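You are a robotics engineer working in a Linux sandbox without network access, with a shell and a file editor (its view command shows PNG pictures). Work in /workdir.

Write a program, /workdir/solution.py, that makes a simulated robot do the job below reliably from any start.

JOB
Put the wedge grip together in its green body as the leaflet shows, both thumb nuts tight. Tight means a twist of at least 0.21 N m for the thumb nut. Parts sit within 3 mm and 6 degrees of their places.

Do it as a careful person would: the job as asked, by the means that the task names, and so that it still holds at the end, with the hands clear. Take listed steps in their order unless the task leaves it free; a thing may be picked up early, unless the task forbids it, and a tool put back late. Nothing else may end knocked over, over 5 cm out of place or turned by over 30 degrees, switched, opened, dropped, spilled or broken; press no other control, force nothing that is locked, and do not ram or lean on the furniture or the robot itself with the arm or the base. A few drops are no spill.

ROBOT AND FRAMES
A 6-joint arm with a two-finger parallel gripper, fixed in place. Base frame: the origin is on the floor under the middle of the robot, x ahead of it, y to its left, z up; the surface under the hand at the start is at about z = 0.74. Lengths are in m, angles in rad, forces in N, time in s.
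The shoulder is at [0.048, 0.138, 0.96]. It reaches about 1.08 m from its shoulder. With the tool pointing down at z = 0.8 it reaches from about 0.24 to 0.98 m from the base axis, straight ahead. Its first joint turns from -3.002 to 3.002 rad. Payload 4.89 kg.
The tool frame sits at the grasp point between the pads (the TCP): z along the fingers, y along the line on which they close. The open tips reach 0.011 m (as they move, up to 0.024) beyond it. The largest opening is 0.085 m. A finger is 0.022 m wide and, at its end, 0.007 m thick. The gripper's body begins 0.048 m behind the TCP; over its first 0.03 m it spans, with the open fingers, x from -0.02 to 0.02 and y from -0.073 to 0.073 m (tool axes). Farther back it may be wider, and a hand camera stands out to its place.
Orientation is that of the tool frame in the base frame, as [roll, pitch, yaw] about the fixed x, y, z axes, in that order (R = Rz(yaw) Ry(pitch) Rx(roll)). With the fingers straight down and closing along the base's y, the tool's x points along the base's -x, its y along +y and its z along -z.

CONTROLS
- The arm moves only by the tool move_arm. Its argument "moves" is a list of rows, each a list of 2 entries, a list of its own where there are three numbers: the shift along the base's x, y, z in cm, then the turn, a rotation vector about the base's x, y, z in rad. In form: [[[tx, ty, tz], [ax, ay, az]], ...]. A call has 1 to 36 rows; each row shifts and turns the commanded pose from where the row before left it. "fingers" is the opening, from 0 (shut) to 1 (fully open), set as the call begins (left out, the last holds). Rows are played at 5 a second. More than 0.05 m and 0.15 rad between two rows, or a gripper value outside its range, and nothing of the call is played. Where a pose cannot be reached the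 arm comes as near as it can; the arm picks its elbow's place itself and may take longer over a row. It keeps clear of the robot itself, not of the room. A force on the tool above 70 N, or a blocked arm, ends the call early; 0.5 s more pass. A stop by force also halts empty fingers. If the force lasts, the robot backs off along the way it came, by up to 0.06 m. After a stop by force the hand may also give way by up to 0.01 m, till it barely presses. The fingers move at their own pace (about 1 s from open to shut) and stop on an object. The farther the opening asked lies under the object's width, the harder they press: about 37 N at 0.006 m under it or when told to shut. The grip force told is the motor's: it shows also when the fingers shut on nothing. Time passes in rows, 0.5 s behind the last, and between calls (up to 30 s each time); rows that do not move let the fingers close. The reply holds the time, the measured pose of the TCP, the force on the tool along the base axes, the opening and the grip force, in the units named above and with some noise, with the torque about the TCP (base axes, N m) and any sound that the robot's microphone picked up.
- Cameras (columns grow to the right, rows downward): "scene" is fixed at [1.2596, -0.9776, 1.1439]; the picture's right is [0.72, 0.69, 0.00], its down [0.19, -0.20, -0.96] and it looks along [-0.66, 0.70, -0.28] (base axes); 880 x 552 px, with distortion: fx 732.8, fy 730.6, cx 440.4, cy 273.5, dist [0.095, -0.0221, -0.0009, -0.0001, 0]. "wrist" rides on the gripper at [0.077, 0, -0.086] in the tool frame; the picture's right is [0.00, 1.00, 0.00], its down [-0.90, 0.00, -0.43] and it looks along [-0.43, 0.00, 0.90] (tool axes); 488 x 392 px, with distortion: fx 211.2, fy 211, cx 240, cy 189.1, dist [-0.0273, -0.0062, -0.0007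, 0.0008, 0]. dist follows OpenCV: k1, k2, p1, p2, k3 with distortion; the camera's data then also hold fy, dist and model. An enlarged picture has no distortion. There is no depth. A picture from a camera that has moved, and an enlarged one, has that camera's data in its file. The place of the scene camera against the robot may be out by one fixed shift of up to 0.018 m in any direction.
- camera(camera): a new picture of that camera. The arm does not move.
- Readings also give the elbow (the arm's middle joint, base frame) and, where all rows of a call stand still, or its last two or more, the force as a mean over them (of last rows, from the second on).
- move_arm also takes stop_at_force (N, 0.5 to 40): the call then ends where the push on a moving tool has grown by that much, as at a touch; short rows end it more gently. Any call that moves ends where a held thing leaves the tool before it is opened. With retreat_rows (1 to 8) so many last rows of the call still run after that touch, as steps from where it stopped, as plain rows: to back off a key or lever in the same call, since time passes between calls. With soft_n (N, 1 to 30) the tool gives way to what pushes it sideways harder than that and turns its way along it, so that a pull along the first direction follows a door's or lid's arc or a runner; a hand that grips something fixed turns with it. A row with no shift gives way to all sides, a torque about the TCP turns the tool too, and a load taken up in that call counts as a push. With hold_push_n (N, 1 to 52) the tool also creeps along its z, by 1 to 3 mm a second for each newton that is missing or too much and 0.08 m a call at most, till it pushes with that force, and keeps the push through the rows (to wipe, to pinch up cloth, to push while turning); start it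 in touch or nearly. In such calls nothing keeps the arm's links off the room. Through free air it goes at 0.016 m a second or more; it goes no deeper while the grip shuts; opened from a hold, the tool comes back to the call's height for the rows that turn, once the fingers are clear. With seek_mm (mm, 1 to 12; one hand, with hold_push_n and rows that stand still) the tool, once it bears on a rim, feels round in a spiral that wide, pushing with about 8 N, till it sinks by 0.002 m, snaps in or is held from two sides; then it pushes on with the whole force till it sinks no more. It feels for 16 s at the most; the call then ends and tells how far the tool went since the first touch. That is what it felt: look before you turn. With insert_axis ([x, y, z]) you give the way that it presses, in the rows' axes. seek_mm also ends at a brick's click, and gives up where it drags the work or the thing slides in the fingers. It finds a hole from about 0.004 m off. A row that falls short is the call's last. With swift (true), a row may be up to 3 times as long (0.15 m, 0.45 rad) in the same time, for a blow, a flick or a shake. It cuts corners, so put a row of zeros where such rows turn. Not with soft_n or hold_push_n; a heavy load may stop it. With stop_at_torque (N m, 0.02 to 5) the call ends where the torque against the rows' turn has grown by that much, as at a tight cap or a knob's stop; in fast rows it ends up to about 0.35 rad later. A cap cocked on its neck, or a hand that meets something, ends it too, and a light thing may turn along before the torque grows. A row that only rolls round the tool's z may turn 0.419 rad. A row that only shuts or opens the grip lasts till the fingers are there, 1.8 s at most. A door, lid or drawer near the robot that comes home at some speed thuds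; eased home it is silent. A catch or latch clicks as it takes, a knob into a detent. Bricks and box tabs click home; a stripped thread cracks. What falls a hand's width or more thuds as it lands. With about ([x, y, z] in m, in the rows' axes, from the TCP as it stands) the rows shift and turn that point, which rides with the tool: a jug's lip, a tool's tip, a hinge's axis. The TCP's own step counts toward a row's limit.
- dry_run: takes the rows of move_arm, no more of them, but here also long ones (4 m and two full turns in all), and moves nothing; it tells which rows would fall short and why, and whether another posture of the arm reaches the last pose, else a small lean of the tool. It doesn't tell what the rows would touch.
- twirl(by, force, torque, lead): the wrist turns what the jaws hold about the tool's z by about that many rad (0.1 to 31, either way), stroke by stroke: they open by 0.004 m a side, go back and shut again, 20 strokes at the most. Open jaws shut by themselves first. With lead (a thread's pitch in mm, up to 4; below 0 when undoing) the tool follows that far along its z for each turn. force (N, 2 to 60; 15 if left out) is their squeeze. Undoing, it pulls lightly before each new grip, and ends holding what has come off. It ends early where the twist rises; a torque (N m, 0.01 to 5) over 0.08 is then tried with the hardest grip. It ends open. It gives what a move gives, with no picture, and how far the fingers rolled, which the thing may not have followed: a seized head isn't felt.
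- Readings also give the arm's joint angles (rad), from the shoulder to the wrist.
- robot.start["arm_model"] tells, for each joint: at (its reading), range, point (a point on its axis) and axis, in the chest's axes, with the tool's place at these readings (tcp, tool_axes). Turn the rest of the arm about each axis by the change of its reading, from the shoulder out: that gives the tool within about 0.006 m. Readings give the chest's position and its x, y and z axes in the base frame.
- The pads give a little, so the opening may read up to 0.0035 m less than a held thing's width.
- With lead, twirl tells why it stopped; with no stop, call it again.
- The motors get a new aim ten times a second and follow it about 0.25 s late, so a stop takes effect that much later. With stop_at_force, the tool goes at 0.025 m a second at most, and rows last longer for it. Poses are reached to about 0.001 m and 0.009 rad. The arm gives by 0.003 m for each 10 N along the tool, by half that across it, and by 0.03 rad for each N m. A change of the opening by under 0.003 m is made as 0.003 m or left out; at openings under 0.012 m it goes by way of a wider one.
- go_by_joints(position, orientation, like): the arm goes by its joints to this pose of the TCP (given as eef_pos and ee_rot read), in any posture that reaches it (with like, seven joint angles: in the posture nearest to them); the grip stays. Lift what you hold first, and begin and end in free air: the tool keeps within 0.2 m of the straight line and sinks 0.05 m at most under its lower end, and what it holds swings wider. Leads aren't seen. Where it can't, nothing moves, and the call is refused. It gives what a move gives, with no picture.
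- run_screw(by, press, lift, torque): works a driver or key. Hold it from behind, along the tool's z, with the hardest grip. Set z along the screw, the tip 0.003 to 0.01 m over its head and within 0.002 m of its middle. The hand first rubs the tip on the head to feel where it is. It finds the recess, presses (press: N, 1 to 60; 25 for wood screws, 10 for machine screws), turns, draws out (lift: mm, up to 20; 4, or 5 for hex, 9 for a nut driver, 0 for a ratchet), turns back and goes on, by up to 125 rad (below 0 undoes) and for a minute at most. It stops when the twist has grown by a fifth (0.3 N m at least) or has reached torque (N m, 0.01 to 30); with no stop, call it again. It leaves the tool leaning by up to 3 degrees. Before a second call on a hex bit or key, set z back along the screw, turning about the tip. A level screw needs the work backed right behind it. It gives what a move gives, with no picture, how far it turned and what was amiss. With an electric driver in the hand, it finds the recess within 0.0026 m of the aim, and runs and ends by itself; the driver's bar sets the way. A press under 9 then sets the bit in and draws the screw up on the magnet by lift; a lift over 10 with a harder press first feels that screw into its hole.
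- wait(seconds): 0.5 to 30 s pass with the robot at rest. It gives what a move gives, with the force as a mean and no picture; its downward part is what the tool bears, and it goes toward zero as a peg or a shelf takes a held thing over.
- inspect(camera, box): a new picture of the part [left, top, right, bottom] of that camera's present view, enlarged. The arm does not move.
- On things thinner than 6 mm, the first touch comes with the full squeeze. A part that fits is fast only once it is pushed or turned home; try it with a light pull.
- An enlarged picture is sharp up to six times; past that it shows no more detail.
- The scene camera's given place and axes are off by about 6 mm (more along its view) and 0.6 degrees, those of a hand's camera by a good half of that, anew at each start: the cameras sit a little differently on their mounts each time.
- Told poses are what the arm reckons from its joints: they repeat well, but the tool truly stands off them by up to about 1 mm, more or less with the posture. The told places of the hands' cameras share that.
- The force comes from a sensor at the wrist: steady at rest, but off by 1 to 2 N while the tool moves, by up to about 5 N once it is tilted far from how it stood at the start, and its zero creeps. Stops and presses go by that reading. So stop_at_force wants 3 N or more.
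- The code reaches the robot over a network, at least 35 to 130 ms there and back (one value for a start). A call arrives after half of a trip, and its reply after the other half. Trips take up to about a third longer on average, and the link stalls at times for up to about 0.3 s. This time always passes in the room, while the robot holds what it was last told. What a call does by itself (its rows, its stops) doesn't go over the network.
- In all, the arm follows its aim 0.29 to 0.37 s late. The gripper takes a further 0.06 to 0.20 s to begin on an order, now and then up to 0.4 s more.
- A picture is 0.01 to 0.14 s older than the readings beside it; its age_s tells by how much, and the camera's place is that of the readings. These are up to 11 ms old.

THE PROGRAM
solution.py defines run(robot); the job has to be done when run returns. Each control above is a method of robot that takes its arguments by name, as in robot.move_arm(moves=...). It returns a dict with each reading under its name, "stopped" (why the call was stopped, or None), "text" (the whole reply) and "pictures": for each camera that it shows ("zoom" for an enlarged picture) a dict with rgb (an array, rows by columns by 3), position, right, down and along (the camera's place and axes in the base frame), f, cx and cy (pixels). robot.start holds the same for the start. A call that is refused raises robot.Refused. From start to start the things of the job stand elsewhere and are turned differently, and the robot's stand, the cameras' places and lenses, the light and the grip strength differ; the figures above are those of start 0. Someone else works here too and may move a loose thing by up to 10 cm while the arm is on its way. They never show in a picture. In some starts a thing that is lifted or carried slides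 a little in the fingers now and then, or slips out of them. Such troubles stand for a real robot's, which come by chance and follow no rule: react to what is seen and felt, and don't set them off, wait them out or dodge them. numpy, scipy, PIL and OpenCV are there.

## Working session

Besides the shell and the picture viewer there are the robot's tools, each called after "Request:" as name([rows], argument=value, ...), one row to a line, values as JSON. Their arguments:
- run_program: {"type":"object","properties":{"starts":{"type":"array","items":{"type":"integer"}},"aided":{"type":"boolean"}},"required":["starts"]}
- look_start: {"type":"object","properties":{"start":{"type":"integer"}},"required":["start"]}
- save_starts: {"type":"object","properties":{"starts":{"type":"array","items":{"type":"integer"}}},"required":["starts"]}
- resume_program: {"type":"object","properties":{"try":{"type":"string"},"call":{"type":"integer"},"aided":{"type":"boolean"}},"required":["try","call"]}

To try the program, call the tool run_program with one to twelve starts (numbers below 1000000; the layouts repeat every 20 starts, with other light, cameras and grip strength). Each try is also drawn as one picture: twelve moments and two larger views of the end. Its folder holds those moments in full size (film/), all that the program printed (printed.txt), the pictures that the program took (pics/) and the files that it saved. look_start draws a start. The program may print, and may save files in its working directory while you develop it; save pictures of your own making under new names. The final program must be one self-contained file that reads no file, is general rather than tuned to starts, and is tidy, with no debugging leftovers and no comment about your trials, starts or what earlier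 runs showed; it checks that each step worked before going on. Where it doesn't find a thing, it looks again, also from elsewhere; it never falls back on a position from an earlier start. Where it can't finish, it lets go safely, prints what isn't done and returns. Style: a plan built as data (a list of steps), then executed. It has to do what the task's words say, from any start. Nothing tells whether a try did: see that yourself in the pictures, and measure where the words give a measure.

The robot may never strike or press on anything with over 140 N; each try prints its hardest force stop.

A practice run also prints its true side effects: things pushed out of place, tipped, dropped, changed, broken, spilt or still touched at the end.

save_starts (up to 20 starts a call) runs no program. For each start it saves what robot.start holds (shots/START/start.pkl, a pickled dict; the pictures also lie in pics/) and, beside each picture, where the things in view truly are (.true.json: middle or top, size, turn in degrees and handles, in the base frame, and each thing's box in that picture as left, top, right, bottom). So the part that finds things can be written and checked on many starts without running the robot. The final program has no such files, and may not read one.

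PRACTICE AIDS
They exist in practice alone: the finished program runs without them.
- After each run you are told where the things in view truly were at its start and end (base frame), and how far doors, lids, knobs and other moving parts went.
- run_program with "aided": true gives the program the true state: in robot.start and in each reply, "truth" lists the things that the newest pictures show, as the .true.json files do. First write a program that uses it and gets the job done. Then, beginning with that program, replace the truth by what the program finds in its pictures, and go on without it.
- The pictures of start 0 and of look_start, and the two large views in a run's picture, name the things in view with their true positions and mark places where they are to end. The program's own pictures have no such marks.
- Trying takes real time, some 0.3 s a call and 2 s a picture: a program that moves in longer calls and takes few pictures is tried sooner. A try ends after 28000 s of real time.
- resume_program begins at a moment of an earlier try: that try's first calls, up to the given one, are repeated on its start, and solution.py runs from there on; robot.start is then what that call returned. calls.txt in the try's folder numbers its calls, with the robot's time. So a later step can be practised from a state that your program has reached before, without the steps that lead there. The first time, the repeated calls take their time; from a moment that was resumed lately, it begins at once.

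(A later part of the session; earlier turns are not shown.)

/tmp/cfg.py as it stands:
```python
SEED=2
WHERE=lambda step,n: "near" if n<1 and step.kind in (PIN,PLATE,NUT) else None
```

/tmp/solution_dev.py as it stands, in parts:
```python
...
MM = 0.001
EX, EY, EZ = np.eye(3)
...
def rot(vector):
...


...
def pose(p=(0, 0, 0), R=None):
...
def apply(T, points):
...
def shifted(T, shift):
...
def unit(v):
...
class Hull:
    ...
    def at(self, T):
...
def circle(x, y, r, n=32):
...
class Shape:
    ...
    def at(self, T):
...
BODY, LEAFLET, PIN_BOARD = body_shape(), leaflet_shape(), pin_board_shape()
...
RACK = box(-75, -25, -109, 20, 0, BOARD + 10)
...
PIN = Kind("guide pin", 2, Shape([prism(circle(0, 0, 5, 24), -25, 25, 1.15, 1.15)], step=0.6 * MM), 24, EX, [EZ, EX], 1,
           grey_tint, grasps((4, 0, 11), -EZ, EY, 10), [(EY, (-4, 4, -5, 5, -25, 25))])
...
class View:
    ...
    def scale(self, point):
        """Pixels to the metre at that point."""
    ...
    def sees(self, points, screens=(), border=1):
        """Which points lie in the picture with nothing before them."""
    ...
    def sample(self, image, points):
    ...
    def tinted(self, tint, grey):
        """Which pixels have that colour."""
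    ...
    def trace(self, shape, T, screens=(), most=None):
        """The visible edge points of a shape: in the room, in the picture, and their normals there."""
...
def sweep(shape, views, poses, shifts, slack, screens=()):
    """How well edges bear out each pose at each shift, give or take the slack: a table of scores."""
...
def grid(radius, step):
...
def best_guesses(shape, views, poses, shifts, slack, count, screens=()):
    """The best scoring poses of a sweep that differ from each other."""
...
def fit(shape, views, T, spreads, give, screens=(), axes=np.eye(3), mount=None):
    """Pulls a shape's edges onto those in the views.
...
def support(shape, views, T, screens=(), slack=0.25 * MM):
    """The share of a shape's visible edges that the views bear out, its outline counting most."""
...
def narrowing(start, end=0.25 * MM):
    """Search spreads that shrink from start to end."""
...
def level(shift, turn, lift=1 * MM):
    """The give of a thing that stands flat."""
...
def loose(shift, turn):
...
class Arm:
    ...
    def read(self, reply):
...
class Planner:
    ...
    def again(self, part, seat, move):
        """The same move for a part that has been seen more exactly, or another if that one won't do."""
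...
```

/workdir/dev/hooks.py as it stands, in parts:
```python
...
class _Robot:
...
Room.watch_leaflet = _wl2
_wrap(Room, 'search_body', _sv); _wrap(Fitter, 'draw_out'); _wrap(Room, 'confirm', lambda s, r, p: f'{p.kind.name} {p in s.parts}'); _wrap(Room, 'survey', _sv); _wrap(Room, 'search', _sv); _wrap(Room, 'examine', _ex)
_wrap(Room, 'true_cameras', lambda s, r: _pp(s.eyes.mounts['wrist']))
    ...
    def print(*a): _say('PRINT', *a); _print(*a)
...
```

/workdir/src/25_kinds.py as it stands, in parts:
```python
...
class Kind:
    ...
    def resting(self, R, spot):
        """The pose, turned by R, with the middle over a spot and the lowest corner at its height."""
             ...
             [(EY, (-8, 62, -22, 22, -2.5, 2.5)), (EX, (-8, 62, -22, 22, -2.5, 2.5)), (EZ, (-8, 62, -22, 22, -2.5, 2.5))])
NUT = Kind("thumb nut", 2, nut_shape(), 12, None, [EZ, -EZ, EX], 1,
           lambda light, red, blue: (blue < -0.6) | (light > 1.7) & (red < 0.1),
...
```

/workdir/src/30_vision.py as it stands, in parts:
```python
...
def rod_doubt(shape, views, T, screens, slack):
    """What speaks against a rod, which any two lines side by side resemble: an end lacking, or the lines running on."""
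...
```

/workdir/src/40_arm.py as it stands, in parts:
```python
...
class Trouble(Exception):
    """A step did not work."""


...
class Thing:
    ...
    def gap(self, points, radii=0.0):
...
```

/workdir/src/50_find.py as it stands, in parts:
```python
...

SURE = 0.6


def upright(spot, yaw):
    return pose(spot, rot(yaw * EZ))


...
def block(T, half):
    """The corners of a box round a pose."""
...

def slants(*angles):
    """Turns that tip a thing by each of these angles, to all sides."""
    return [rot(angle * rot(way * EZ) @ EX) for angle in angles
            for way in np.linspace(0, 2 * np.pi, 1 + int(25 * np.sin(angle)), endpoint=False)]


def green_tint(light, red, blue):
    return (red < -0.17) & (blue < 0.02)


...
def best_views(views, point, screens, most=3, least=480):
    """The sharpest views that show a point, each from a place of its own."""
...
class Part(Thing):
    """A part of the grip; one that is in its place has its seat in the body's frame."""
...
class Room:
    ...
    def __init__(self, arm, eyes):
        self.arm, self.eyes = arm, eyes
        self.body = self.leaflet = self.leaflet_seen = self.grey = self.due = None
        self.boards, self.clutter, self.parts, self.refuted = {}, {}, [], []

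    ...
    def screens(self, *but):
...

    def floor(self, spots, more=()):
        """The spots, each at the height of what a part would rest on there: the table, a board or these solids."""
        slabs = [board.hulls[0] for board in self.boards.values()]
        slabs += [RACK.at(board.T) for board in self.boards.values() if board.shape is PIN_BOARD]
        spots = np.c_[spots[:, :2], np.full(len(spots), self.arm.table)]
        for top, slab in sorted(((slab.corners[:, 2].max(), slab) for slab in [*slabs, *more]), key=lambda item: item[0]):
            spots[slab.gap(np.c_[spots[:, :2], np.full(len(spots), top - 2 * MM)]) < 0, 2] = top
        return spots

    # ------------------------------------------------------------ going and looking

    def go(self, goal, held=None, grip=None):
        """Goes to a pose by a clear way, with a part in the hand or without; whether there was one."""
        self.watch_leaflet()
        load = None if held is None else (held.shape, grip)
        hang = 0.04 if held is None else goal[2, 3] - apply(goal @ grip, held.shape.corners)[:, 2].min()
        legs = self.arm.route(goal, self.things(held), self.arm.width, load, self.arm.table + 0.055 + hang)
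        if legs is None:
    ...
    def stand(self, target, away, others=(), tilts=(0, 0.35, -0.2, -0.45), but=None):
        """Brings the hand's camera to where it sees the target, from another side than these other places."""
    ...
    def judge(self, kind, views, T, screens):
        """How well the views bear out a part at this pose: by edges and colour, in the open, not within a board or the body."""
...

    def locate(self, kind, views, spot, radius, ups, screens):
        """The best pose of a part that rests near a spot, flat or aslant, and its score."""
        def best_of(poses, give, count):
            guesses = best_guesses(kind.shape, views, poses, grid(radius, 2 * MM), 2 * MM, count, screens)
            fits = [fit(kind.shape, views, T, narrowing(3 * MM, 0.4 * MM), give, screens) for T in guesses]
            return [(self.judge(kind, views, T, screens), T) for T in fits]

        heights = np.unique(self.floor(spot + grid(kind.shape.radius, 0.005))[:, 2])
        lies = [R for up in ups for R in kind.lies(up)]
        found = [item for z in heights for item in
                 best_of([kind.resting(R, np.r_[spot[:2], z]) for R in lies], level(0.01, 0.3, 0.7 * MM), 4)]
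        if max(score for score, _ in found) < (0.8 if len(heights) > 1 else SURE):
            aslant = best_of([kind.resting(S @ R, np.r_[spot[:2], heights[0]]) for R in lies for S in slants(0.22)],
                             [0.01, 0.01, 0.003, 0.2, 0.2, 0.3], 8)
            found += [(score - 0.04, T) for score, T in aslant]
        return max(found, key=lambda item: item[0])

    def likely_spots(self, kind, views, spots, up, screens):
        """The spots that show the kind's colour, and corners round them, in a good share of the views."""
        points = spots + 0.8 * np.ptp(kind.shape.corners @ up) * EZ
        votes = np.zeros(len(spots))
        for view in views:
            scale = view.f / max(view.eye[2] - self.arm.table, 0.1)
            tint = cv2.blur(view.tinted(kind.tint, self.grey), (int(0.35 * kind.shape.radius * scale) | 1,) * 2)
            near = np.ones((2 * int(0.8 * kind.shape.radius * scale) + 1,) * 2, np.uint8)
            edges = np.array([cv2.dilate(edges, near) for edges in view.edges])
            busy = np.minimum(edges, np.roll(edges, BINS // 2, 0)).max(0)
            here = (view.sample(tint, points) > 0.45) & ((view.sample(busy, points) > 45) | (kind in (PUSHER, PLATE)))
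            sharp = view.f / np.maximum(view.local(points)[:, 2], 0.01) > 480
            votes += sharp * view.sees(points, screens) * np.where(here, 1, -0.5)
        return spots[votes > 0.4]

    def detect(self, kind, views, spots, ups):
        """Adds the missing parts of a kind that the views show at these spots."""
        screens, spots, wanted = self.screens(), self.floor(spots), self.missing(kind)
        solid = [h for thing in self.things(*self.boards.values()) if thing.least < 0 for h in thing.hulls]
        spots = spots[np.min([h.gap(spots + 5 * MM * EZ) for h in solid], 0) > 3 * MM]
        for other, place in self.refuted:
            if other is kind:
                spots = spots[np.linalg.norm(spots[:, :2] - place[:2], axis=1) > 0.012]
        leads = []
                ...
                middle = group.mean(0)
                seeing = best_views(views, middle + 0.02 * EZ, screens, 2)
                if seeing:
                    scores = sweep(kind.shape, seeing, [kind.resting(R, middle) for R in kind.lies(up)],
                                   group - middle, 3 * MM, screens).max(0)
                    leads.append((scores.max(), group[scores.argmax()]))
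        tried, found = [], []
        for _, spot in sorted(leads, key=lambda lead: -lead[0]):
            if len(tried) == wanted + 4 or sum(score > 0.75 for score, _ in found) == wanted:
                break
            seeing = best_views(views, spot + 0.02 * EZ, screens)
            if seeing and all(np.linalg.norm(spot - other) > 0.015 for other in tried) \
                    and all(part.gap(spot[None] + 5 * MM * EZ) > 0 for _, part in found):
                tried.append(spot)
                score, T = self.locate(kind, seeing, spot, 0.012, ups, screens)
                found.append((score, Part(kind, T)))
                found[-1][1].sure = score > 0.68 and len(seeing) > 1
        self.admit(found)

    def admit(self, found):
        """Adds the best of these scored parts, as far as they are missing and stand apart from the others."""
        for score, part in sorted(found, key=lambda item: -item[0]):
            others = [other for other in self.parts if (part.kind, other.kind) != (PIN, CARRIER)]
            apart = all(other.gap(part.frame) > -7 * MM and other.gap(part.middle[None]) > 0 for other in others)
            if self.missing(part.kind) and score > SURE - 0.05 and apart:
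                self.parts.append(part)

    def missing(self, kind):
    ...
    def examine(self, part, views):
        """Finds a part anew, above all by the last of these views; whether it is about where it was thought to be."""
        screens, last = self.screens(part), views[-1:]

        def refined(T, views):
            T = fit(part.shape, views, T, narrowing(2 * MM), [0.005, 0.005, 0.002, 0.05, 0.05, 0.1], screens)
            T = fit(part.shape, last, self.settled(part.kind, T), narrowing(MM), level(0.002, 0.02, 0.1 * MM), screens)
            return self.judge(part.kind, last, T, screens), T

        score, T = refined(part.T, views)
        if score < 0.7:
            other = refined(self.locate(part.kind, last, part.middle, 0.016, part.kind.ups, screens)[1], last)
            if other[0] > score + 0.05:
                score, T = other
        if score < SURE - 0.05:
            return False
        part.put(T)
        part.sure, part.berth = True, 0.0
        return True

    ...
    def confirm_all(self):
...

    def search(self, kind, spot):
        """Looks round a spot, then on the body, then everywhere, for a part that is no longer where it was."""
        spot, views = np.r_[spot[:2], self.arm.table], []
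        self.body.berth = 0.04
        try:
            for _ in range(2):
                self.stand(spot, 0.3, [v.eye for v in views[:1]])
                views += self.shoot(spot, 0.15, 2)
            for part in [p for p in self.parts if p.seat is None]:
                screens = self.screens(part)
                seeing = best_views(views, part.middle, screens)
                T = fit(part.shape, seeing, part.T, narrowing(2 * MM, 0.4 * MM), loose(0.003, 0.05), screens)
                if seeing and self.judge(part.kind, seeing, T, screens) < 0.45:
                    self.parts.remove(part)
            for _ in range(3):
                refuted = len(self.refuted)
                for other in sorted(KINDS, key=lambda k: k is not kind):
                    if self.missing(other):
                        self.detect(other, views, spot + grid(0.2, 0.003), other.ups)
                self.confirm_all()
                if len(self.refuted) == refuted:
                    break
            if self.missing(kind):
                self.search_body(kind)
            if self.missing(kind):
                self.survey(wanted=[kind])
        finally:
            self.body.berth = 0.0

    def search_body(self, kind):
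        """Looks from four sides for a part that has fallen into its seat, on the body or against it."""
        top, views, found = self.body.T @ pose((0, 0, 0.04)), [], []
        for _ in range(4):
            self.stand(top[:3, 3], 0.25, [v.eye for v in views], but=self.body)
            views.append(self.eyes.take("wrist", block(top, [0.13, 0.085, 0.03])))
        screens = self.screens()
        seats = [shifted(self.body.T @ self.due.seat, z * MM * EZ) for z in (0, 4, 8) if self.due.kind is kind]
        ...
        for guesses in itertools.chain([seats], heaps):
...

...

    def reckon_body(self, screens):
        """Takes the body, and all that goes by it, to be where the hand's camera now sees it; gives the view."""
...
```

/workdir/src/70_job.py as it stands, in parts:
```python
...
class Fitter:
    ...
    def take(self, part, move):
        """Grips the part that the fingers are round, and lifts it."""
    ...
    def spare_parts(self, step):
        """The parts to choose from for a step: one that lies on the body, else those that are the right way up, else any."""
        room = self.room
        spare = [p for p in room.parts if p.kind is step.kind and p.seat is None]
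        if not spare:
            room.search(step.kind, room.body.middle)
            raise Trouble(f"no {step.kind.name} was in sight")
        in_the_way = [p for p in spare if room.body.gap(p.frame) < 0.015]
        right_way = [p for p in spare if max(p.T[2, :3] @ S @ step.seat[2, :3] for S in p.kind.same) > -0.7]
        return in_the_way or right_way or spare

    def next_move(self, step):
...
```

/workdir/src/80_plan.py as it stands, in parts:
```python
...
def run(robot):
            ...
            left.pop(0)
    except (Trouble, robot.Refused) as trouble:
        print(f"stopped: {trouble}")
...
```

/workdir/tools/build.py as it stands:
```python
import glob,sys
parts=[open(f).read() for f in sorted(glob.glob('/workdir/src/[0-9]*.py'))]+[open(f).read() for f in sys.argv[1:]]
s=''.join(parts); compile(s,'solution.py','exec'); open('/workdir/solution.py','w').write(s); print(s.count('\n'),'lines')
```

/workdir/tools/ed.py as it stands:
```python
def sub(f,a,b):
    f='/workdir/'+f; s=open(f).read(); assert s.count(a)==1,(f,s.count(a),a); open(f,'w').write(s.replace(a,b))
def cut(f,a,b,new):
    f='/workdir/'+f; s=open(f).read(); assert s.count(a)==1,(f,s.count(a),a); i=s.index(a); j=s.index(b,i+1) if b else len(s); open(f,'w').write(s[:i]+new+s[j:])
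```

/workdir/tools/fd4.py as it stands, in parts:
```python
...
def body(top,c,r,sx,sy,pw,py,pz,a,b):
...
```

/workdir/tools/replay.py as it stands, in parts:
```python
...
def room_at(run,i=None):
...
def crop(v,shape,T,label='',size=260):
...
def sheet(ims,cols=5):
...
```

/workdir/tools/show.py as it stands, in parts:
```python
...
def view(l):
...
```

```bash
cd /workdir && export OMP_NUM_THREADS=1 && grep -E "examine|confirm|search|survey|FAULT|PRINT|STEP|choose" runs/027_start13/trace.txt | awk '/STEP right guide/{f=1} f' | sed -e 's/ body \[.*//' -e 's/, /,/g' | cut -c1-170 | head -36; echo; grep -E "examine|confirm|search|survey|FAULT|PRINT|STEP|choose" runs/027_start12/trace.txt | awk '/STEP right guide/{f=1} f' | sed -e 's/ body \[.*//' -e 's/, /,/g' | grep -v choose | cut -c1-170 | head -90
```

```text
STEP right guide pin # 177
  choose [0.9s #177] cost 0.33 seats True w 10 open 24 rel 18 pick [347.5,495.9,807.5][-180.0,0.0,-135.3] end [582.9,421.2,816.3][180.0,-0.0,135.1]
  choose [1.1s #177] cost 0.33 seats True w 10 open 24 rel 18 pick [389.2,453.9,807.3][180.0,0.0,-134.7] end [582.9,421.2,816.3][180.0,-0.0,135.1]
  examine [0.0s #179] True guide pin [350.3,498.4,771.8][-0.0,0.0,-0.2] views [81] [0.74] err[0.3,-0.6,-1.2] yaw 135.0 tilt 0
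  examine [0.1s #182] True guide pin [350.0,499.2,771.8][-0.0,-0.0,0.6] views [81,82] [0.49,0.77] err[-0.0,0.2,-1.2] yaw 135.0 tilt 0
FAULT right guide pin near 0
PRINT right guide pin: test drop
  examine [0.8s #208] False guide pin [541.3,563.8,749.7][13.1,-79.6,28.3] views [93] [-0.39] err[149.3,107.8,-23.3] yaw 135.0 tilt 0
  examine [0.7s #210] False guide pin [541.3,563.8,749.7][13.1,-79.6,28.3] views [94] [-0.3] err[149.3,107.8,-23.3] yaw 135.0 tilt 0
  confirm [2.0s #210] guide pin False
  search_body [13.4s #219] pics 99
  examine [0.0s #245] True thumb nut [357.2,590.8,757.8][-0.0,-0.0,29.9] views [117] [0.92] err[0.2,-0.2,-0.2] yaw 135.0 tilt 0
  confirm [0.2s #245] thumb nut True
  survey [73.6s #293] pics 158
  search [101.1s #293] pics 158
  choose [1.0s #293] cost 0.33 seats True w 10 open 24 rel 18 pick [389.7,453.4,807.6][180.0,-0.0,-135.8] end [582.9,421.2,816.3][180.0,-0.0,135.1]
  examine [0.0s #295] True guide pin [393.0,455.9,772.3][-0.0,0.0,-0.8] views [158] [0.77] err[1.0,-0.1,-0.7] yaw 135.0 tilt 0
  examine [0.1s #298] True guide pin [392.3,457.1,772.3][-0.0,-0.0,-0.3] views [158,159] [0.44,0.83] err[0.3,1.1,-0.7] yaw 135.0 tilt 0
STEP left guide pin # 317
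  search_body [19.0s #337] pics 182
  examine [0.8s #387] False guide pin [522.6,615.0,745.9][-91.4,-78.1,-133.6] views [220] [-0.31] err[-63.4,196.0,-35.1] yaw 45.0 tilt 0
  examine [0.8s #389] False guide pin [522.6,615.0,745.9][-91.4,-78.1,-133.6] views [221] [0.1] err[-63.4,196.0,-35.1] yaw 45.0 tilt 0
  confirm [1.9s #389] guide pin False
  survey [76.2s #414] pics 242
  search [99.8s #414] pics 242
PRINT left guide pin: no guide pin was in sight
  search_body [18.2s #434] pics 256
  survey [65.2s #506] pics 314
  search [89.8s #506] pics 314
PRINT left guide pin: no guide pin was in sight
  search_body [14.3s #526] pics 328
  examine [0.0s #552] True thumb nut [356.7,590.2,757.9][0.0,0.0,-0.0] views [346] [0.87] err[-0.3,-0.8,-0.1] yaw 135.0 tilt 0
  confirm [0.2s #552] thumb nut True
  survey [62.0s #600] pics 387
  search [81.6s #600] pics 387
PRINT left guide pin: no guide pin was in sight

STEP right guide pin # 171
  examine [0.0s #173] True guide pin [315.0,462.6,772.1][0.0,0.0,-0.5] views [79] [0.81] err[-0.0,-0.4,-0.9] yaw 135.0 tilt 0
  examine [0.1s #176] True guide pin [314.8,463.1,772.1][-0.0,-0.0,-0.4] views [79,80] [0.77,0.81] err[-0.2,0.1,-0.9] yaw 135.0 tilt 0
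FAULT right guide pin near 0
PRINT right guide pin: test drop
  search_body [18.3s #208] pics 95
  examine [0.6s #258] False guide pin [831.1,-215.7,748.6][28.0,-74.9,-21.1] views [133] [-0.34] err[474.1,-636.7,-24.4] yaw 135.0 tilt 0
  examine [0.6s #260] False guide pin [831.1,-215.7,748.6][28.0,-74.9,-21.1] views [134] [-0.25] err[474.1,-636.7,-24.4] yaw 135.0 tilt 0
  confirm [1.4s #260] guide pin False
  survey [67.9s #284] pics 155
  search [92.6s #284] pics 155
  examine [0.0s #286] True guide pin [356.5,420.3,771.9][-0.0,0.0,-0.3] views [155] [0.81] err[-0.5,-0.7,-1.1] yaw 135.0 tilt 0
  examine [0.1s #289] True guide pin [357.2,420.8,771.9][-0.0,0.0,1.7] views [155,156] [0.72,0.86] err[0.2,-0.2,-1.1] yaw 135.0 tilt 0
STEP left guide pin # 308
  search_body [16.5s #328] pics 179
  examine [0.0s #378] True guide pin [278.3,475.0,751.8][174.5,-90.0,179.7] views [217] [0.8] err[0.3,0.0,-1.2] yaw -95.0 tilt 90
  confirm [0.2s #378] guide pin True
  survey [33.1s #378] pics 218
  search [54.3s #378] pics 218
PRINT left guide pin: no guide pin was in sight
  examine [0.0s #380] True guide pin [278.2,475.1,751.8][-49.9,-90.0,44.2] views [218] [0.86] err[0.2,0.1,-1.2] yaw -95.0 tilt 90
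  examine [0.1s #383] True guide pin [278.7,474.9,751.8][-177.4,-90.0,171.7] views [218,219] [0.79,0.72] err[0.7,-0.1,-1.2] yaw -95.0 tilt 90
  examine [0.0s #397] True guide pin [650.0,494.7,744.9][-40.9,-90.0,-57.1] views [222] [0.81] err[-0.0,-0.3,-0.1] yaw 172.0 tilt 90
  examine [0.1s #399] True guide pin [649.7,494.5,744.9][178.1,-90.0,83.8] views [222,223] [0.74,0.88] err[-0.3,-0.5,-0.1] yaw 172.0 tilt 90
  examine [0.0s #413] True guide pin [650.1,494.1,764.9][-180.0,0.0,127.2] views [226] [0.86] err[0.1,-0.9,-0.1] yaw -66.0 tilt 180
  examine [0.3s #415] True guide pin [650.0,494.5,764.9][180.0,0.0,127.2] views [226,227] [0.66,0.69] err[0.0,-0.5,-0.1] yaw -66.0 tilt 180
FAULT left guide pin near 0
PRINT left guide pin: test drop
  search_body [18.0s #447] pics 242
  examine [0.0s #497] True guide pin [669.9,457.2,744.9][105.6,-90.0,17.6] views [280] [0.82] err[-0.1,-0.8,-0.1] yaw -147.0 tilt 90
  confirm [0.2s #497] guide pin True
  survey [31.8s #497] pics 281
  search [54.5s #497] pics 281
  examine [0.0s #499] True guide pin [670.0,457.5,744.9][-119.8,-90.0,-117.0] views [281] [0.88] err[-0.0,-0.5,-0.1] yaw -147.0 tilt 90
  examine [0.1s #502] True guide pin [670.0,457.0,744.9][-162.1,-90.0,-74.7] views [281,282] [0.75,0.75] err[0.0,-1.0,-0.1] yaw -147.0 tilt 90
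  examine [0.0s #517] True guide pin [650.2,494.9,744.9][-108.0,-90.0,10.0] views [285] [0.77] err[0.2,-0.1,-0.1] yaw -8.0 tilt 90
  examine [0.1s #519] True guide pin [650.1,494.6,744.9][179.6,-90.0,82.4] views [285,286] [0.75,0.88] err[0.1,-0.4,-0.1] yaw -8.0 tilt 90
  examine [0.0s #533] True guide pin [650.1,494.6,764.9][-180.0,0.0,127.1] views [289] [0.86] err[0.1,-0.4,-0.1] yaw -42.0 tilt 0
  examine [0.1s #535] True guide pin [649.8,494.6,764.9][180.0,0.0,127.6] views [289,290] [0.8,0.73] err[-0.2,-0.4,-0.1] yaw -42.0 tilt 0
STEP right keeper plate # 554
  examine [0.0s #556] True keeper plate [438.3,478.0,759.0][0.0,-0.0,135.1] views [299] [0.9] err[0.1,0.1,-0.9] yaw 135.0 tilt 0
  examine [0.1s #559] True keeper plate [438.8,477.5,759.1][-0.0,0.0,135.1] views [299,300] [0.59,0.82] err[0.7,-0.5,-0.9] yaw 135.0 tilt 0
FAULT right keeper plate near 0
PRINT right keeper plate: test drop
  search [3.2s #583] pics 311
  examine [0.0s #585] True keeper plate [452.9,568.8,759.0][0.0,-0.0,-45.0] views [311] [0.83] err[-0.0,-0.3,-1.0] yaw -45.0 tilt 0
  examine [0.1s #588] True keeper plate [452.1,568.5,759.1][0.0,0.0,-45.0] views [311,312] [0.21,0.92] err[-0.8,-0.6,-0.9] yaw -45.0 tilt 0
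STEP left keeper plate # 612
  examine [0.0s #614] True keeper plate [469.7,462.4,745.9][-3.2,-22.0,143.9] views [324] [0.93] err[0.4,0.2,-1.0] yaw 144.0 tilt 22
  examine [0.1s #617] True keeper plate [469.5,462.4,746.1][-3.1,-21.9,143.9] views [324,325] [0.93,0.93] err[0.3,0.1,-0.9] yaw 144.0 tilt 22
FAULT left keeper plate near 0
PRINT left keeper plate: test drop
  search [3.3s #641] pics 336
  examine [0.1s #643] True keeper plate [495.2,446.9,743.2][0.1,-8.9,133.4] views [336] [0.96] err[-0.1,-0.7,-0.6] yaw 133.0 tilt 9
  examine [0.1s #646] True keeper plate [495.4,447.1,743.5][-0.1,-8.8,133.4] views [336,337] [0.94,0.93] err[0.0,-0.5,-0.3] yaw 133.0 tilt 9
STEP right thumb nut # 666
  examine [0.0s #668] True thumb nut [385.6,618.5,757.1][0.0,-0.0,0.3] views [346] [0.89] err[0.6,-0.5,-0.9] yaw 135.0 tilt 0
  examine [0.1s #671] True thumb nut [385.5,618.7,757.1][-0.0,-0.0,0.3] views [346,347] [0.79,0.88] err[0.5,-0.3,-0.9] yaw 135.0 tilt 0
FAULT right thumb nut near 0
PRINT right thumb nut: test drop
  search_body [2.9s #703] pics 362
  examine [0.6s #729] True thumb nut [417.6,627.9,757.6][-11.3,11.8,-14.8] views [380] [0.56] err[1.6,-0.1,-3.4] yaw 117.0 tilt 58
  confirm [0.8s #729] thumb nut True
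  survey [9.5s #729] pics 381
  search [16.0s #729] pics 381
  examine [0.6s #731] False thumb nut [417.6,627.9,757.6][-11.3,11.8,-14.8] views [381] [0.35] err[1.6,-0.1,-3.4] yaw 117.0 tilt 58
  search_body [14.6s #751] pics 396
  examine [0.6s #777] True thumb nut [417.5,627.8,757.1][-5.0,17.1,16.7] views [414] [0.57] err[1.5,-0.2,-3.9] yaw 117.0 tilt 58
  confirm [0.8s #777] thumb nut True
  survey [10.3s #777] pics 415
  search [27.9s #777] pics 415
PRINT right thumb nut: the thumb nut was not where it had been seen
  examine [0.6s #779] False thumb nut [417.5,627.8,757.1][-5.0,17.1,16.7] views [415] [0.38] err[1.5,-0.2,-3.9] yaw 117.0 tilt 58
  search_body [8.1s #799] pics 430
  examine [0.5s #825] False thumb nut [418.9,626.6,756.5][0.0,0.0,6.8] views [448] [0.43] err[2.9,-1.4,-4.5] yaw 117.0 tilt 58
  examine [0.6s #827] False thumb nut [418.9,626.6,756.5][0.0,0.0,6.8] views [449] [0.35] err[2.9,-1.4,-4.5] yaw 117.0 tilt 58
  confirm [1.5s #827] thumb nut False
  survey [65.0s #875] pics 490
  search [77.1s #875] pics 490
PRINT right thumb nut: the thumb nut was not where it had been seen
  examine [0.0s #877] True thumb nut [325.2,586.5,757.3][-0.0,-0.0,19.1] views [490] [0.81] err[-1.8,-0.5,-0.7] yaw -56.0 tilt 0
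  examine [0.1s #880] True thumb nut [326.6,586.5,757.3][-0.0,-0.0,19.3] views [490,491] [0.39,0.86] err[-0.4,-0.5,-0.7] yaw -56.0 tilt 0
STEP left thumb nut # 901
  search_body [17.7s #921] pics 514
  examine [0.3s #971] True thumb nut [300.4,744.5,754.5][18.4,-81.1,-153.5] views [552] [0.77] err[-115.6,116.5,-6.5] yaw 117.0 tilt 58
  confirm [0.5s #971] thumb nut True
  survey [26.4s #971] pics 553
  search [48.1s #971] pics 553
PRINT left thumb nut: no thumb nut was in sight
  examine [0.3s #973] True thumb nut [303.4,728.5,754.9][-103.6,-80.7,-31.5] views [553] [0.63] err[-112.6,100.5,-6.1] yaw 117.0 tilt 58
```

```bash
cd /workdir && export OMP_NUM_THREADS=1 && python tools/show.py 027_start13 83n 88n 84n 89n 90n 91n && cp /tmp/v.png /tmp/v1.png && python tools/show.py 027_start12 228n 229n 233n 234n 380 381 && python - <<'E'
import cv2,numpy as np; im=np.vstack([cv2.imread('/tmp/v1.png'),cv2.imread('/tmp/v.png')]); cv2.imwrite('/tmp/v.png',cv2.resize(im,None,fx=.8,fy=.8,interpolation=cv2.INTER_AREA))
E
```

```text
(no output)
```

View /tmp/v.png

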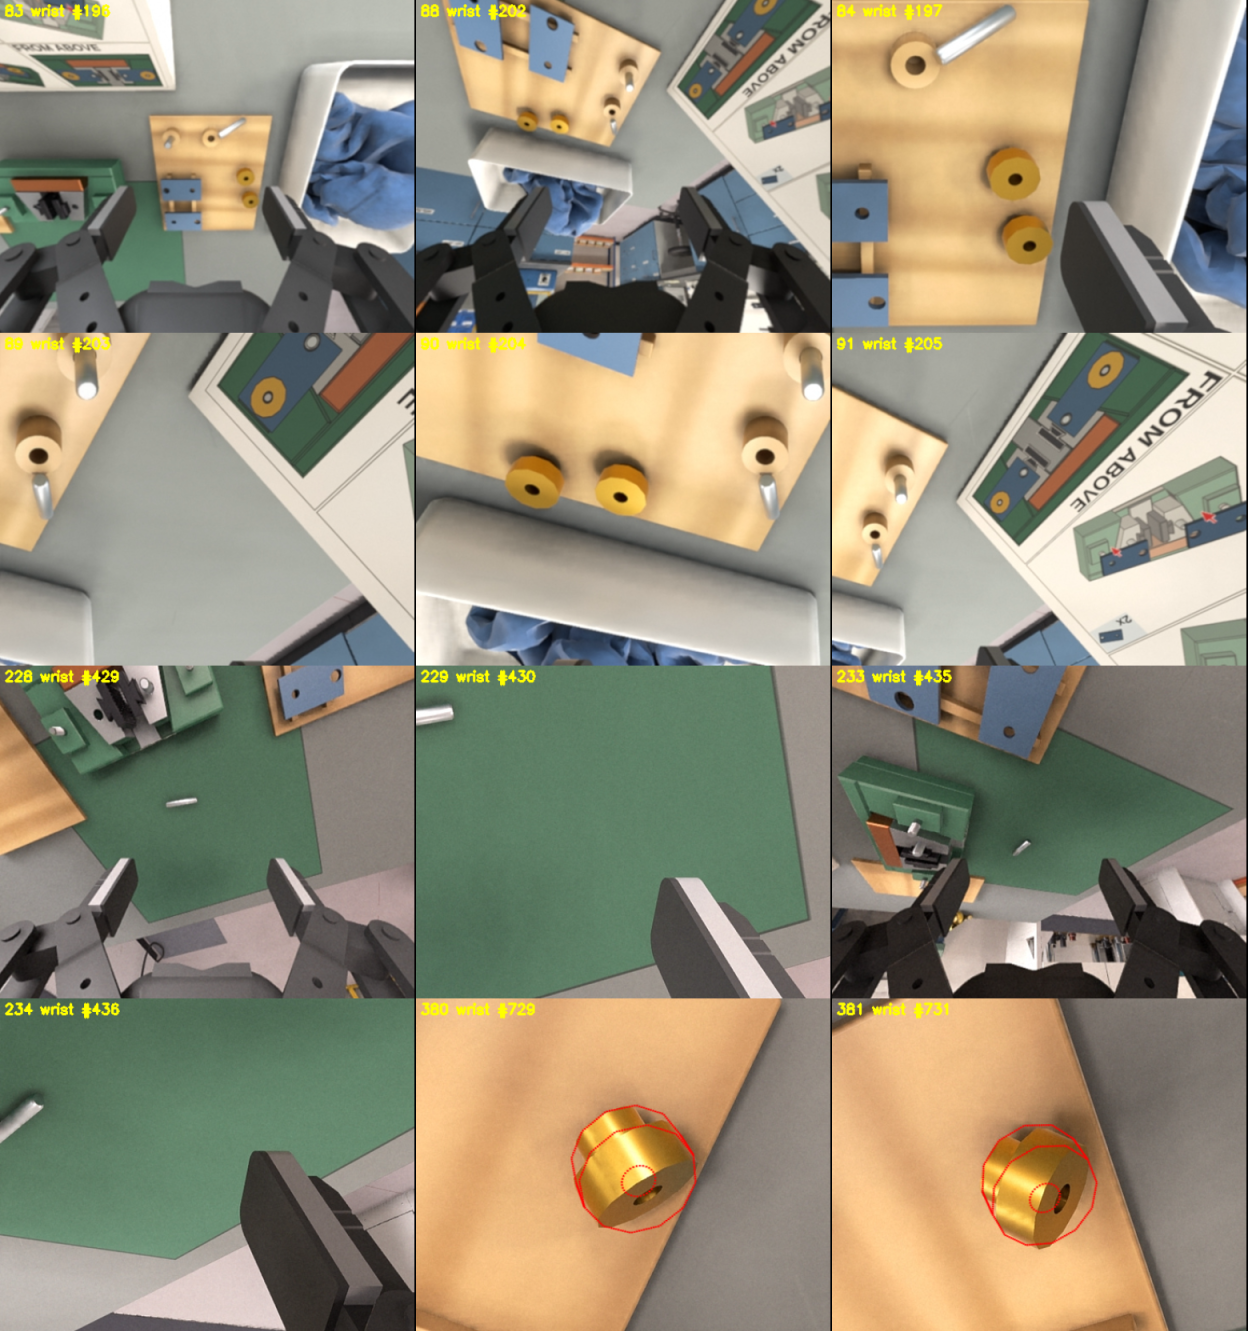

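```bash
cd /workdir && export OMP_NUM_THREADS=1 && cat > /tmp/t20.py <<'E'
exec(open('/workdir/tools/replay.py').read())
def case(run,a,b,true):
    L,room,i=room_at(run,b); true=np.array(true)
    views=[view(L[j]) for j in range(a,b+1)]
    room.parts=[p for p in room.parts if not (p.kind is PIN and p.seat is None and p.middle[2]<0.768)]
    loc=room.locate; sc=room.screens()
    def loc2(k,v,spot,*a):
        r=loc(k,v,spot,*a); print('  ',round(np.linalg.norm((spot-true)[:2]),3),[round(x.scale(spot)) for x in v],round(r[0],2),round(support(PIN.shape,v,r[1],sc,.0004),2),round(rod_doubt(PIN.shape,v,r[1],sc,.0004),2),r[1][:3,3].round(3),r[1][:3,2].round(2))
        if np.linalg.norm((spot-true)[:2])<.02: ims.extend(crop(x,PIN.shape,r[1]) for x in v)
        return (0,r[1])
    room.locate=loc2; spots=true+grid(0.2,0.003)
    lk=room.likely_spots(PIN,views,room.floor(spots),EX,sc); print(run,len(lk),(np.linalg.norm((lk-true)[:,:2],axis=1)<.01).sum())
    room.detect(PIN,views,spots,PIN.ups)
ims=[]
case('027_start12',228,237,(.670,.4575,.745)); case('027_start12',81,90,(.278,.475,.752))
sheet(ims)
E
python /tmp/t20.py
```

```text
027_start12 295 21
   0.0 [2044, 1927] 0.51 0.62 0.11 [0.669 0.457 0.746] [ 0.54 -0.84 -0.  ]
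   0.198 [1380, 696] 0.13 0.5 0.37 [0.794 0.292 0.752] [ 0.71 -0.71  0.  ]
   0.167 [1458, 710] 0.06 0.38 0.29 [0.77  0.31  0.766] [-0.04 -0.35  0.93]
   0.195 [2063, 1687] 0.2 0.49 0.1 [0.5   0.56  0.767] [-0.03 -0.33  0.94]
   0.089 [2090, 1575] 0.05 0.49 0.14 [0.609 0.382 0.765] [0.11 0.09 0.99]
027_start12 2997 28
   0.0 [1841, 1458] 0.55 0.57 0.02 [0.278 0.473 0.752] [ 0.98 -0.19 -0.  ]
   0.177 [1708] 0.2 0.33 0.13 [0.317 0.647 0.745] [-0.37 -0.93 -0.  ]
   0.103 [1539, 1452] 0.09 0.41 0.28 [0.173 0.503 0.746] [-0.96 -0.29 -0.  ]
   0.195 [1641, 1080] 0.03 0.44 0.37 [0.36  0.648 0.75 ] [-0.7  -0.71  0.01]
   0.086 [2092, 1331] 0.21 0.81 0.0 [0.357 0.42  0.772] [-0.  0.  1.]
```

View /tmp/v.png

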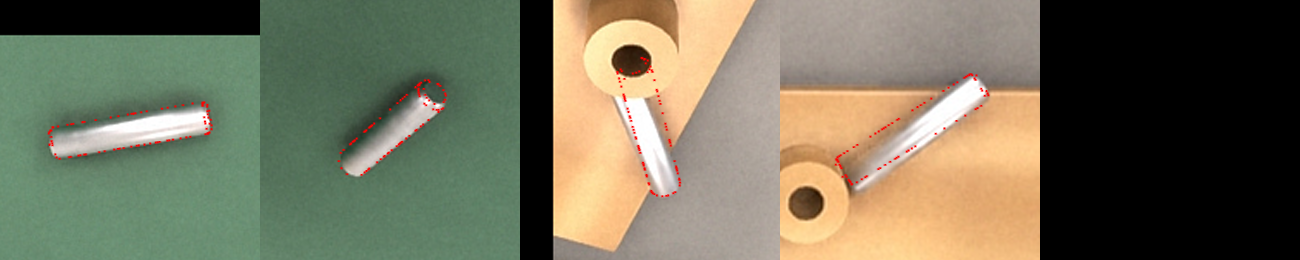

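```bash
cd /workdir && export OMP_NUM_THREADS=1 && cat > /tmp/e.py <<'E'
exec(open('/workdir/tools/ed.py').read())
f='src/25_kinds.py'
sub(f,"12, None, [EZ, -EZ, EX], 1,","12, None, [EZ, -EZ, EX, unit(np.array([9, 0, 5.8]))], 1,")
f='src/40_arm.py'
sub(f,'''    """A step did not work."""
''','''    """A step did not work, and may be tried again."""


class Impasse(Exception):
    """The job cannot go on."""
''')
f='src/50_find.py'
sub(f,"SURE = 0.6\n","LIKELY, SURE, CLEAR = 0.4, 0.55, 0.7  # scores of a part: worth a close look, borne out by one, beyond doubt\n")
sub(f,"self.boards, self.clutter, self.parts, self.refuted = {}, {}, [], []","self.boards, self.clutter, self.lost, self.parts, self.refuted = {}, {}, {}, [], []")
cut(f,'    def floor(self','    # ------------------------------------------------------------ going','''    def floor(self, spots, slabs=None):
        """The spots, each at the height of what a part would rest on there: the table, and the boards or these solids."""
        if slabs is None:
            slabs = [board.hulls[0] for board in self.boards.values()]
            slabs += [RACK.at(board.T) for board in self.boards.values() if board.shape is PIN_BOARD]
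        spots = np.c_[spots[:, :2], np.full(len(spots), self.arm.table)]
        for top, slab in sorted(((slab.corners[:, 2].max(), slab) for slab in slabs), key=lambda item: item[0]):
            spots[slab.gap(np.c_[spots[:, :2], np.full(len(spots), top - 2 * MM)]) < 0, 2] = top
        return spots

''')
cut(f,'    def locate(self','    def likely_spots','''    def locate(self, kind, views, spot, radius, ups, screens):
        """The best pose of a part that rests near a spot, flat or aslant, and its score."""
        heights = np.unique(self.floor(spot + grid(kind.shape.radius, 0.005))[:, 2])
        lies, found = [R for up in ups for R in kind.lies(up)], []
        for z in heights:
            poses = [kind.resting(R, np.r_[spot[:2], z]) for R in lies]
            guesses = best_guesses(kind.shape, views, poses, grid(radius, 2 * MM), 2 * MM, 4, screens)
            found += self.scored(kind, views, guesses, level(0.01, 0.3, 0.7 * MM), screens)
        if max(score for score, _ in found) < (0.8 if len(heights) > 1 else CLEAR):
            guesses = self.tumbled(kind, views, spot, ups, screens)
            found += [(score - 0.04, T) for score, T in self.scored(kind, views, guesses, loose(0.01, 0.3), screens)]
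        return max(found, key=lambda item: item[0])

    def scored(self, kind, views, guesses, give, screens):
        fits = [fit(kind.shape, views, T, narrowing(3 * MM, 0.4 * MM), give, screens) for T in guesses]
        return [(self.judge(kind, views, T, screens), T) for T in fits]

    def tumbled(self, kind, views, spot, ups, screens):
        """The best borne out poses in which a part could rest near a spot at any slant, on what stands there."""
        line = np.arange(-50, 51) * 2 * MM
        solids = [h for h in screens if h.gap(spot[None])[0] < 0.1 and h.corners[:, 2].max() < self.arm.table + 0.1]
        ground = self.floor(spot + [(x, y, 0) for x in line for y in line], solids)[:, 2].reshape(len(line), -1)
        ground = minimum_filter(ground, 3)
        places, ways = grid(0.4 * kind.shape.radius + 0.006, 0.003), circle(0, 0, 1, 8).T
        views, leads = best_views(views, spot, screens, least=0) or views, []
        for R in [S @ R for up in ups for R in kind.lies(up) for S in SLANTS]:
            rim = (kind.shape.frame - kind.shape.middle) @ R.T
            x, y = np.moveaxis(np.round((places[:, None, :2] + rim[:, :2] - line[0]) / (2 * MM)).astype(int), -1, 0)
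            needs = ground[x, y] - rim[:, 2]
            middles = np.c_[spot[:2] + places[:, :2], needs.max(1)]
            borne = (needs > middles[:, 2:] - 4 * MM).astype(float) @ (rim[:, :2] @ ways > -5 * MM)
            middles = middles[borne.all(1)]
            if len(middles):
                T = pose(middles.mean(0) - R @ kind.shape.middle, R)
                shifts = middles - middles.mean(0)
                scores = sweep(kind.shape, views, [T], shifts, 2.5 * MM, screens)[0]
                leads.append((scores.max(), shifted(T, shifts[scores.argmax()])))
        return [T for _, T in sorted(leads, key=lambda lead: -lead[0])[:12]]

''')
cut(f,'def slants(','def green_tint','')
sub(f,"def upright(spot, yaw):","""SLANTS = [rot(angle * rot(way * EZ) @ EX) for angle in (0, 0.22, 0.45, 0.7, 0.95)
          for way in np.linspace(0, 2 * np.pi, 1 + int(25 * np.sin(angle)), endpoint=False)]


def upright(spot, yaw):""")
sub(f,"beyond doubt\n\n\nSLANTS","beyond doubt\nSLANTS")
sub(f,"sum(score > 0.75 for score, _ in found) == wanted","sum(score > CLEAR for score, _ in found) == wanted")
sub(f,"sure = score > 0.68 and","sure = score > CLEAR and")
sub(f,"score > SURE - 0.05 and apart","score > LIKELY and apart")
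sub(f,"        if score < 0.7:\n","        if score < CLEAR:\n")
sub(f,"        if score < SURE - 0.05:\n","        if score < SURE:\n")
sub(f,'''    def search(self, kind, spot):
        """Looks round a spot, then on the body, then everywhere, for a part that is no longer where it was."""
        spot, views = np.r_[spot[:2], self.arm.table], []
''','''    def search(self, kind, spot):
        """Looks round a spot, then on the body and the boards, then everywhere, for a part that is not where it was."""
        spot, views = np.r_[spot[:2], self.arm.table], []
        self.lost[kind] = spot
''')
sub(f,'''            if self.missing(kind):
                self.search_body(kind)
''','''            for thing in sorted([self.body, *self.boards.values()], key=lambda thing: thing.gap(spot[None])):
                if self.missing(kind):
                    self.search_on(thing, kind)
''')
cut(f,'    def search_body(','    def reckon_body','''    def search_on(self, thing, kind):
        """Looks from four sides for a part that has fallen on the body or a board, or into its seat."""
        half, views, found = np.abs(thing.shape.corners).max(0), [], []
        top = thing.T @ pose(0.6 * half[2] * EZ)
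        for _ in range(4):
            self.stand(top[:3, 3], 0.25, [v.eye for v in views], but=thing)
            views.append(self.eyes.take("wrist", block(top, half * (1, 1, 0) + 0.03)))
        screens, due = self.screens(), thing is self.body and kind is self.due.kind
        seats = [shifted(thing.T @ self.due.seat, z * MM * EZ) for z in (0, 4, 8) if due]
        heaps = (self.tumbled(kind, views, spot, kind.ups, screens) for spot in self.tinted_spots(thing, kind, views, screens))
        for guesses in itertools.chain([seats], heaps):
            found += self.scored(kind, views, guesses, loose(0.01, 0.3), screens)
            if any(score > CLEAR for score, _ in found):
                break
        for score, T in sorted(found, key=lambda item: -item[0]):
            part = Part(kind, T)
            if not any(other is kind and np.linalg.norm(place - part.middle) < 0.012 for other, place in self.refuted):
                self.admit([(score, part)])
                self.confirm_all()

    def tinted_spots(self, thing, kind, views, screens):
        """The places over a thing, and round it if it is tall, where the views agree most on a kind's colour."""
        half = np.abs(thing.shape.corners).max(0) / MM
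        margin = 0.6 * kind.shape.radius / MM if thing is self.body else 0
        lines = [np.arange(-h - margin, h + margin, 4) for h in half[:2]] + [np.arange(2, half[2] + 24, 4)]
        cells = np.stack(np.meshgrid(*lines, indexing="ij"), -1)
        points = apply(thing.T, cells.reshape(-1, 3) * MM)
        seen = np.array([view.sees(points, screens) for view in views])
        shown = np.array([view.sample(view.tinted(kind.tint, self.grey), points) for view in views])
        votes = (seen.sum(0) > 1) * np.clip(np.sum(seen * (1.5 * shown - 1), 0), 0, None)
        votes = gaussian_filter(votes.reshape(cells.shape[:3]), kind.shape.radius / 0.016, mode="constant").ravel()
        for _ in range(4):
            spot = points[votes.argmax()]
            if votes.max() > 0.02:
                yield spot
            votes[np.linalg.norm((points - spot)[:, :2], axis=1) < 0.8 * kind.shape.radius] = 0

''')
f='src/70_job.py'
cut(f,'''        room = self.room
        spare = [p for p''','        in_the_way =','''        room = self.room
        for searches in itertools.count():
            spare = [p for p in room.parts if p.kind is step.kind and p.seat is None]
            if spare:
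                break
            if searches == 3:
                raise Impasse(f"no {step.kind.name} is to be found")
            room.search(step.kind, room.lost.get(step.kind, room.body.middle))
''')
sub('src/80_plan.py',"except (Trouble, robot.Refused) as trouble:","except (Trouble, Impasse, ValueError, robot.Refused) as trouble:")
sub('dev/hooks.py',"'search_body'","'search_on'")
E
python /tmp/e.py; python tools/t_survey.py 025_start7 018_start16 019_start17 015_start8 2>&1 | cut -c1-330
```

```text
025_start7 27s 327 MB found 11 [('guide pin', 1, np.False_)] keepe0.83 keepe0.81 thumb0.83 thumb0.84 guide0.72 guide0.66 pushe0.81 tooth0.85 tooth0.86 jaw c0.88 jaw c0.84
018_start16 74s 329 MB found 11 [('guide pin', 1, np.False_), ('toothed jaw', 1, np.False_)] keepe0.74 keepe0.79 thumb0.81 thumb0.84 guide0.68 guide0.75 pushe0.81 tooth0.7 tooth0.72 tooth0.3 tooth0.19 tooth0.39 tooth0.73 jaw c0.81 jaw c0.79
019_start17 124s 329 MB found 11 [('guide pin', 2, np.False_), ('toothed jaw', 2, np.False_), ('toothed jaw', 2, np.False_), ('jaw carrier', 1, np.False_), ('jaw carrier', 749, np.False_)] keepe0.8 keepe0.68 keepe0.64 keepe0.66 keepe0.6 keepe0.73 thumb0.84 thumb0.81 guide0.57 guide0.73 pushe0.72 tooth0.28 tooth0.69 tooth0.68 too
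015_start8 45s 342 MB found 11 [('guide pin', 1, np.False_), ('guide pin', 1, np.False_)] keepe0.82 keepe0.73 thumb0.78 thumb0.81 guide0.66 guide0.52 pushe0.74 tooth0.75 tooth0.74 jaw c0.81 jaw c0.79
```

```bash
cd /workdir && export OMP_NUM_THREADS=1 && cat > /tmp/e.py <<'E'
exec(open('/workdir/tools/ed.py').read())
f='src/50_find.py'
sub(f,"if max(score for score, _ in found) < (0.8 if len(heights) > 1 else CLEAR):","if 0.25 < max(score for score, _ in found) < (0.8 if len(heights) > 1 else CLEAR):")
E
python /tmp/e.py; cat > tools/ev.sh <<'E'
#!/bin/bash
# usage: ev.sh RUN 'start pattern' lines : the looks and troubles of a try
d=$(ls -d /workdir/runs/$1* | tail -1)
awk "/$2/{f=1} f" $d/trace.txt | grep -E "examine|search|survey|FAULT|PRINT|STEP|draw_out|unscrew|SEAT" | sed -e 's/ body \[.*//' -e 's/, /,/g' -e 's/\.[0-9]\([],]\)/\1/g' | grep -v -E "examine.*True.*\[0\.[0-9]+,0\.[7-9][0-9]?\] err\[-?[01],-?[01],-?[01]\]" | cut -c1-150 | head -$3
E
chmod +x tools/ev.sh; python tools/build.py dev/hooks.py /tmp/cfg.py dev/faults.py
```

```text
2148 lines
```

Request:
run_program(starts=[13,14], aided=true)

```text
start 13: the program ran to its end; ended at 2652 s after 1376 calls; force stops 0; side effects: none; picture: runs/028_start13/film.png
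truly, at the start (base frame, m): pusher block middle [0.871, 0.231, 0.765], turned -22.0 degrees; jaw carrier middle [0.807, 0.152, 0.765], turned -45.0 degrees; toothed jaw middle [0.588, -0.022, 0.759], turned 179.0 degrees; jaw carrier middle [0.725, 0.234, 0.765], turned 135.0 degrees; toothed jaw middle [0.822, 0.038, 0.759], turned -2.0 degrees; guide pin middle [0.392, 0.456, 0.773], turned 135.0 degrees; keeper plate middle [0.507, 0.585, 0.76], turned -45.0 degrees; guide pin middle [0.35, 0.499, 0.773], turned 135.0 degrees; keeper plate middle [0.455, 0.532, 0.76], turned 135.0 degrees; thumb nut middle [0.382, 0.635, 0.758], turned -96.0 degrees; thumb nut middle [0.357, 0.591, 0.758], turned 135.0 degrees; wedge grip leaflet middle [0.422, 0.198, 0.873], turned 135.0 degrees; jaw board middle [0.774, 0.202, 0.744], turned 135.0 degrees
truly, at the end (base frame, m): 
right guide pin: test drop
left guide pin: the guide pin was not where it had been seen
left guide pin: the guide pin was not where it had been seen
left guide pin: the guide pin was not where it had been seen
left guide pin: the guide pin was not where it had been seen
left guide pin: the guide pin was not where it had been seen
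left guide pin: the guide pin was not where it had been seen
left guide pin: the guide pin was not where it had been seen
left guide pin: the guide pin was not where it had been seen
left guide pin: the guide pin was not where it had been seen
left guide pin: the guide pin was not where it had been seen
left guide pin: the guide pin was not where it had been seen
left guide pin: the guide pin was not where it had been seen
left guide pin: the guide pin was not where it had been seen
left guide pin: the guide pin was not where it had been seen
left guide pin: the guide pin was not where it had been seen
left guide pin: the guide pin was not where it had been seen
not done: left guide pin, right keeper plate, left keeper plate, right thumb nut, left thumb nut

start 14: the program ran to its end; ended at 2669 s after 1224 calls; force stops 0; side effects: none; picture: runs/028_start14/film.png
truly, at the start (base frame, m): pusher block middle [0.711, 0.132, 0.765], turned 141.0 degrees; jaw carrier middle [0.842, 0.117, 0.765], turned -45.0 degrees; toothed jaw middle [0.614, 0.204, 0.759], turned -49.0 degrees; jaw carrier middle [0.945, 0.066, 0.757], turned 112.0 degrees; toothed jaw middle [0.787, 0.07, 0.767], turned 90.0 degrees; guide pin middle [0.428, 0.421, 0.773], turned 135.0 degrees; keeper plate middle [0.542, 0.55, 0.76], turned -45.0 degrees; guide pin middle [0.385, 0.463, 0.773], turned 135.0 degrees; keeper plate middle [0.49, 0.497, 0.76], turned 135.0 degrees; thumb nut middle [0.47, 0.607, 0.758], turned 93.0 degrees; thumb nut middle [0.392, 0.555, 0.758], turned 135.0 degrees; wedge grip leaflet middle [0.449, 0.154, 0.873], turned 134.0 degrees; jaw board middle [0.81, 0.166, 0.744], turned 135.0 degrees
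truly, at the end (base frame, m): pusher block middle [0.615, 0.332, 0.773], turned 135.0 degrees; jaw carrier middle [0.668, 0.336, 0.773], turned -45.0 degrees; toothed jaw middle [0.654, 0.351, 0.779], turned -46.0 degrees; jaw carrier middle [0.619, 0.385, 0.773], turned 135.0 degrees; toothed jaw middle [0.634, 0.371, 0.779], turned 134.0 degrees; guide pin middle [0.621, 0.383, 0.781], turned 49.0 degrees; keeper plate middle [0.602, 0.402, 0.793], turned 135.0 degrees; guide pin middle [0.666, 0.339, 0.781], turned 19.0 degrees; keeper plate middle [0.685, 0.319, 0.793], turned -45.0 degrees; thumb nut middle [0.699, 0.305, 0.806], turned 155.0 degrees; thumb nut middle [0.588, 0.416, 0.806], turned 31.0 degrees; grip body middle [0.636, 0.353, 0.774], turned 135.0 degrees; jaw board middle [0.81, 0.166, 0.744], turned 135.0 degrees; wedge grip leaflet middle [0.449, 0.154, 0.873], turned 134.0 degrees; pin board middle [0.449, 0.527, 0.754], turned 135.0 degrees
right jaw carrier: there is no clear way for the jaw carrier
right jaw carrier: there is no clear way for the jaw carrier
right guide pin: test drop
left guide pin: test drop
left guide pin: there is no room to take the guide pin
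left guide pin: the fingers shut to 0.000 m on the guide pin
left guide pin: the guide pin was not where it had been seen
left guide pin: the arm was stopped on its way (stopped in row 6: the held thing left the tool; the commanded pose is now the measured one)
left guide pin: the guide pin was not where it had been seen
left guide pin: the arm was stopped on its way (stopped in row 13: the held thing left the tool; the commanded pose is now the measured one)
looking at a guide pin: the camera cannot be brought into view
looking at a guide pin: the camera cannot be brought into view
left guide pin: the guide pin was not where it had been seen
left guide pin: the guide pin was not where it had been seen
left guide pin: the arm was stopped on its way (stopped in row 33: the held thing left the tool; the commanded pose is now the measured one)
left guide pin: the guide pin was not where it had been seen
right keeper plate: test drop
left keeper plate: test drop
right thumb nut: test drop
right thumb nut: the thumb nut was not where it had been seen
left thumb nut: test drop
the wedge grip is together
```

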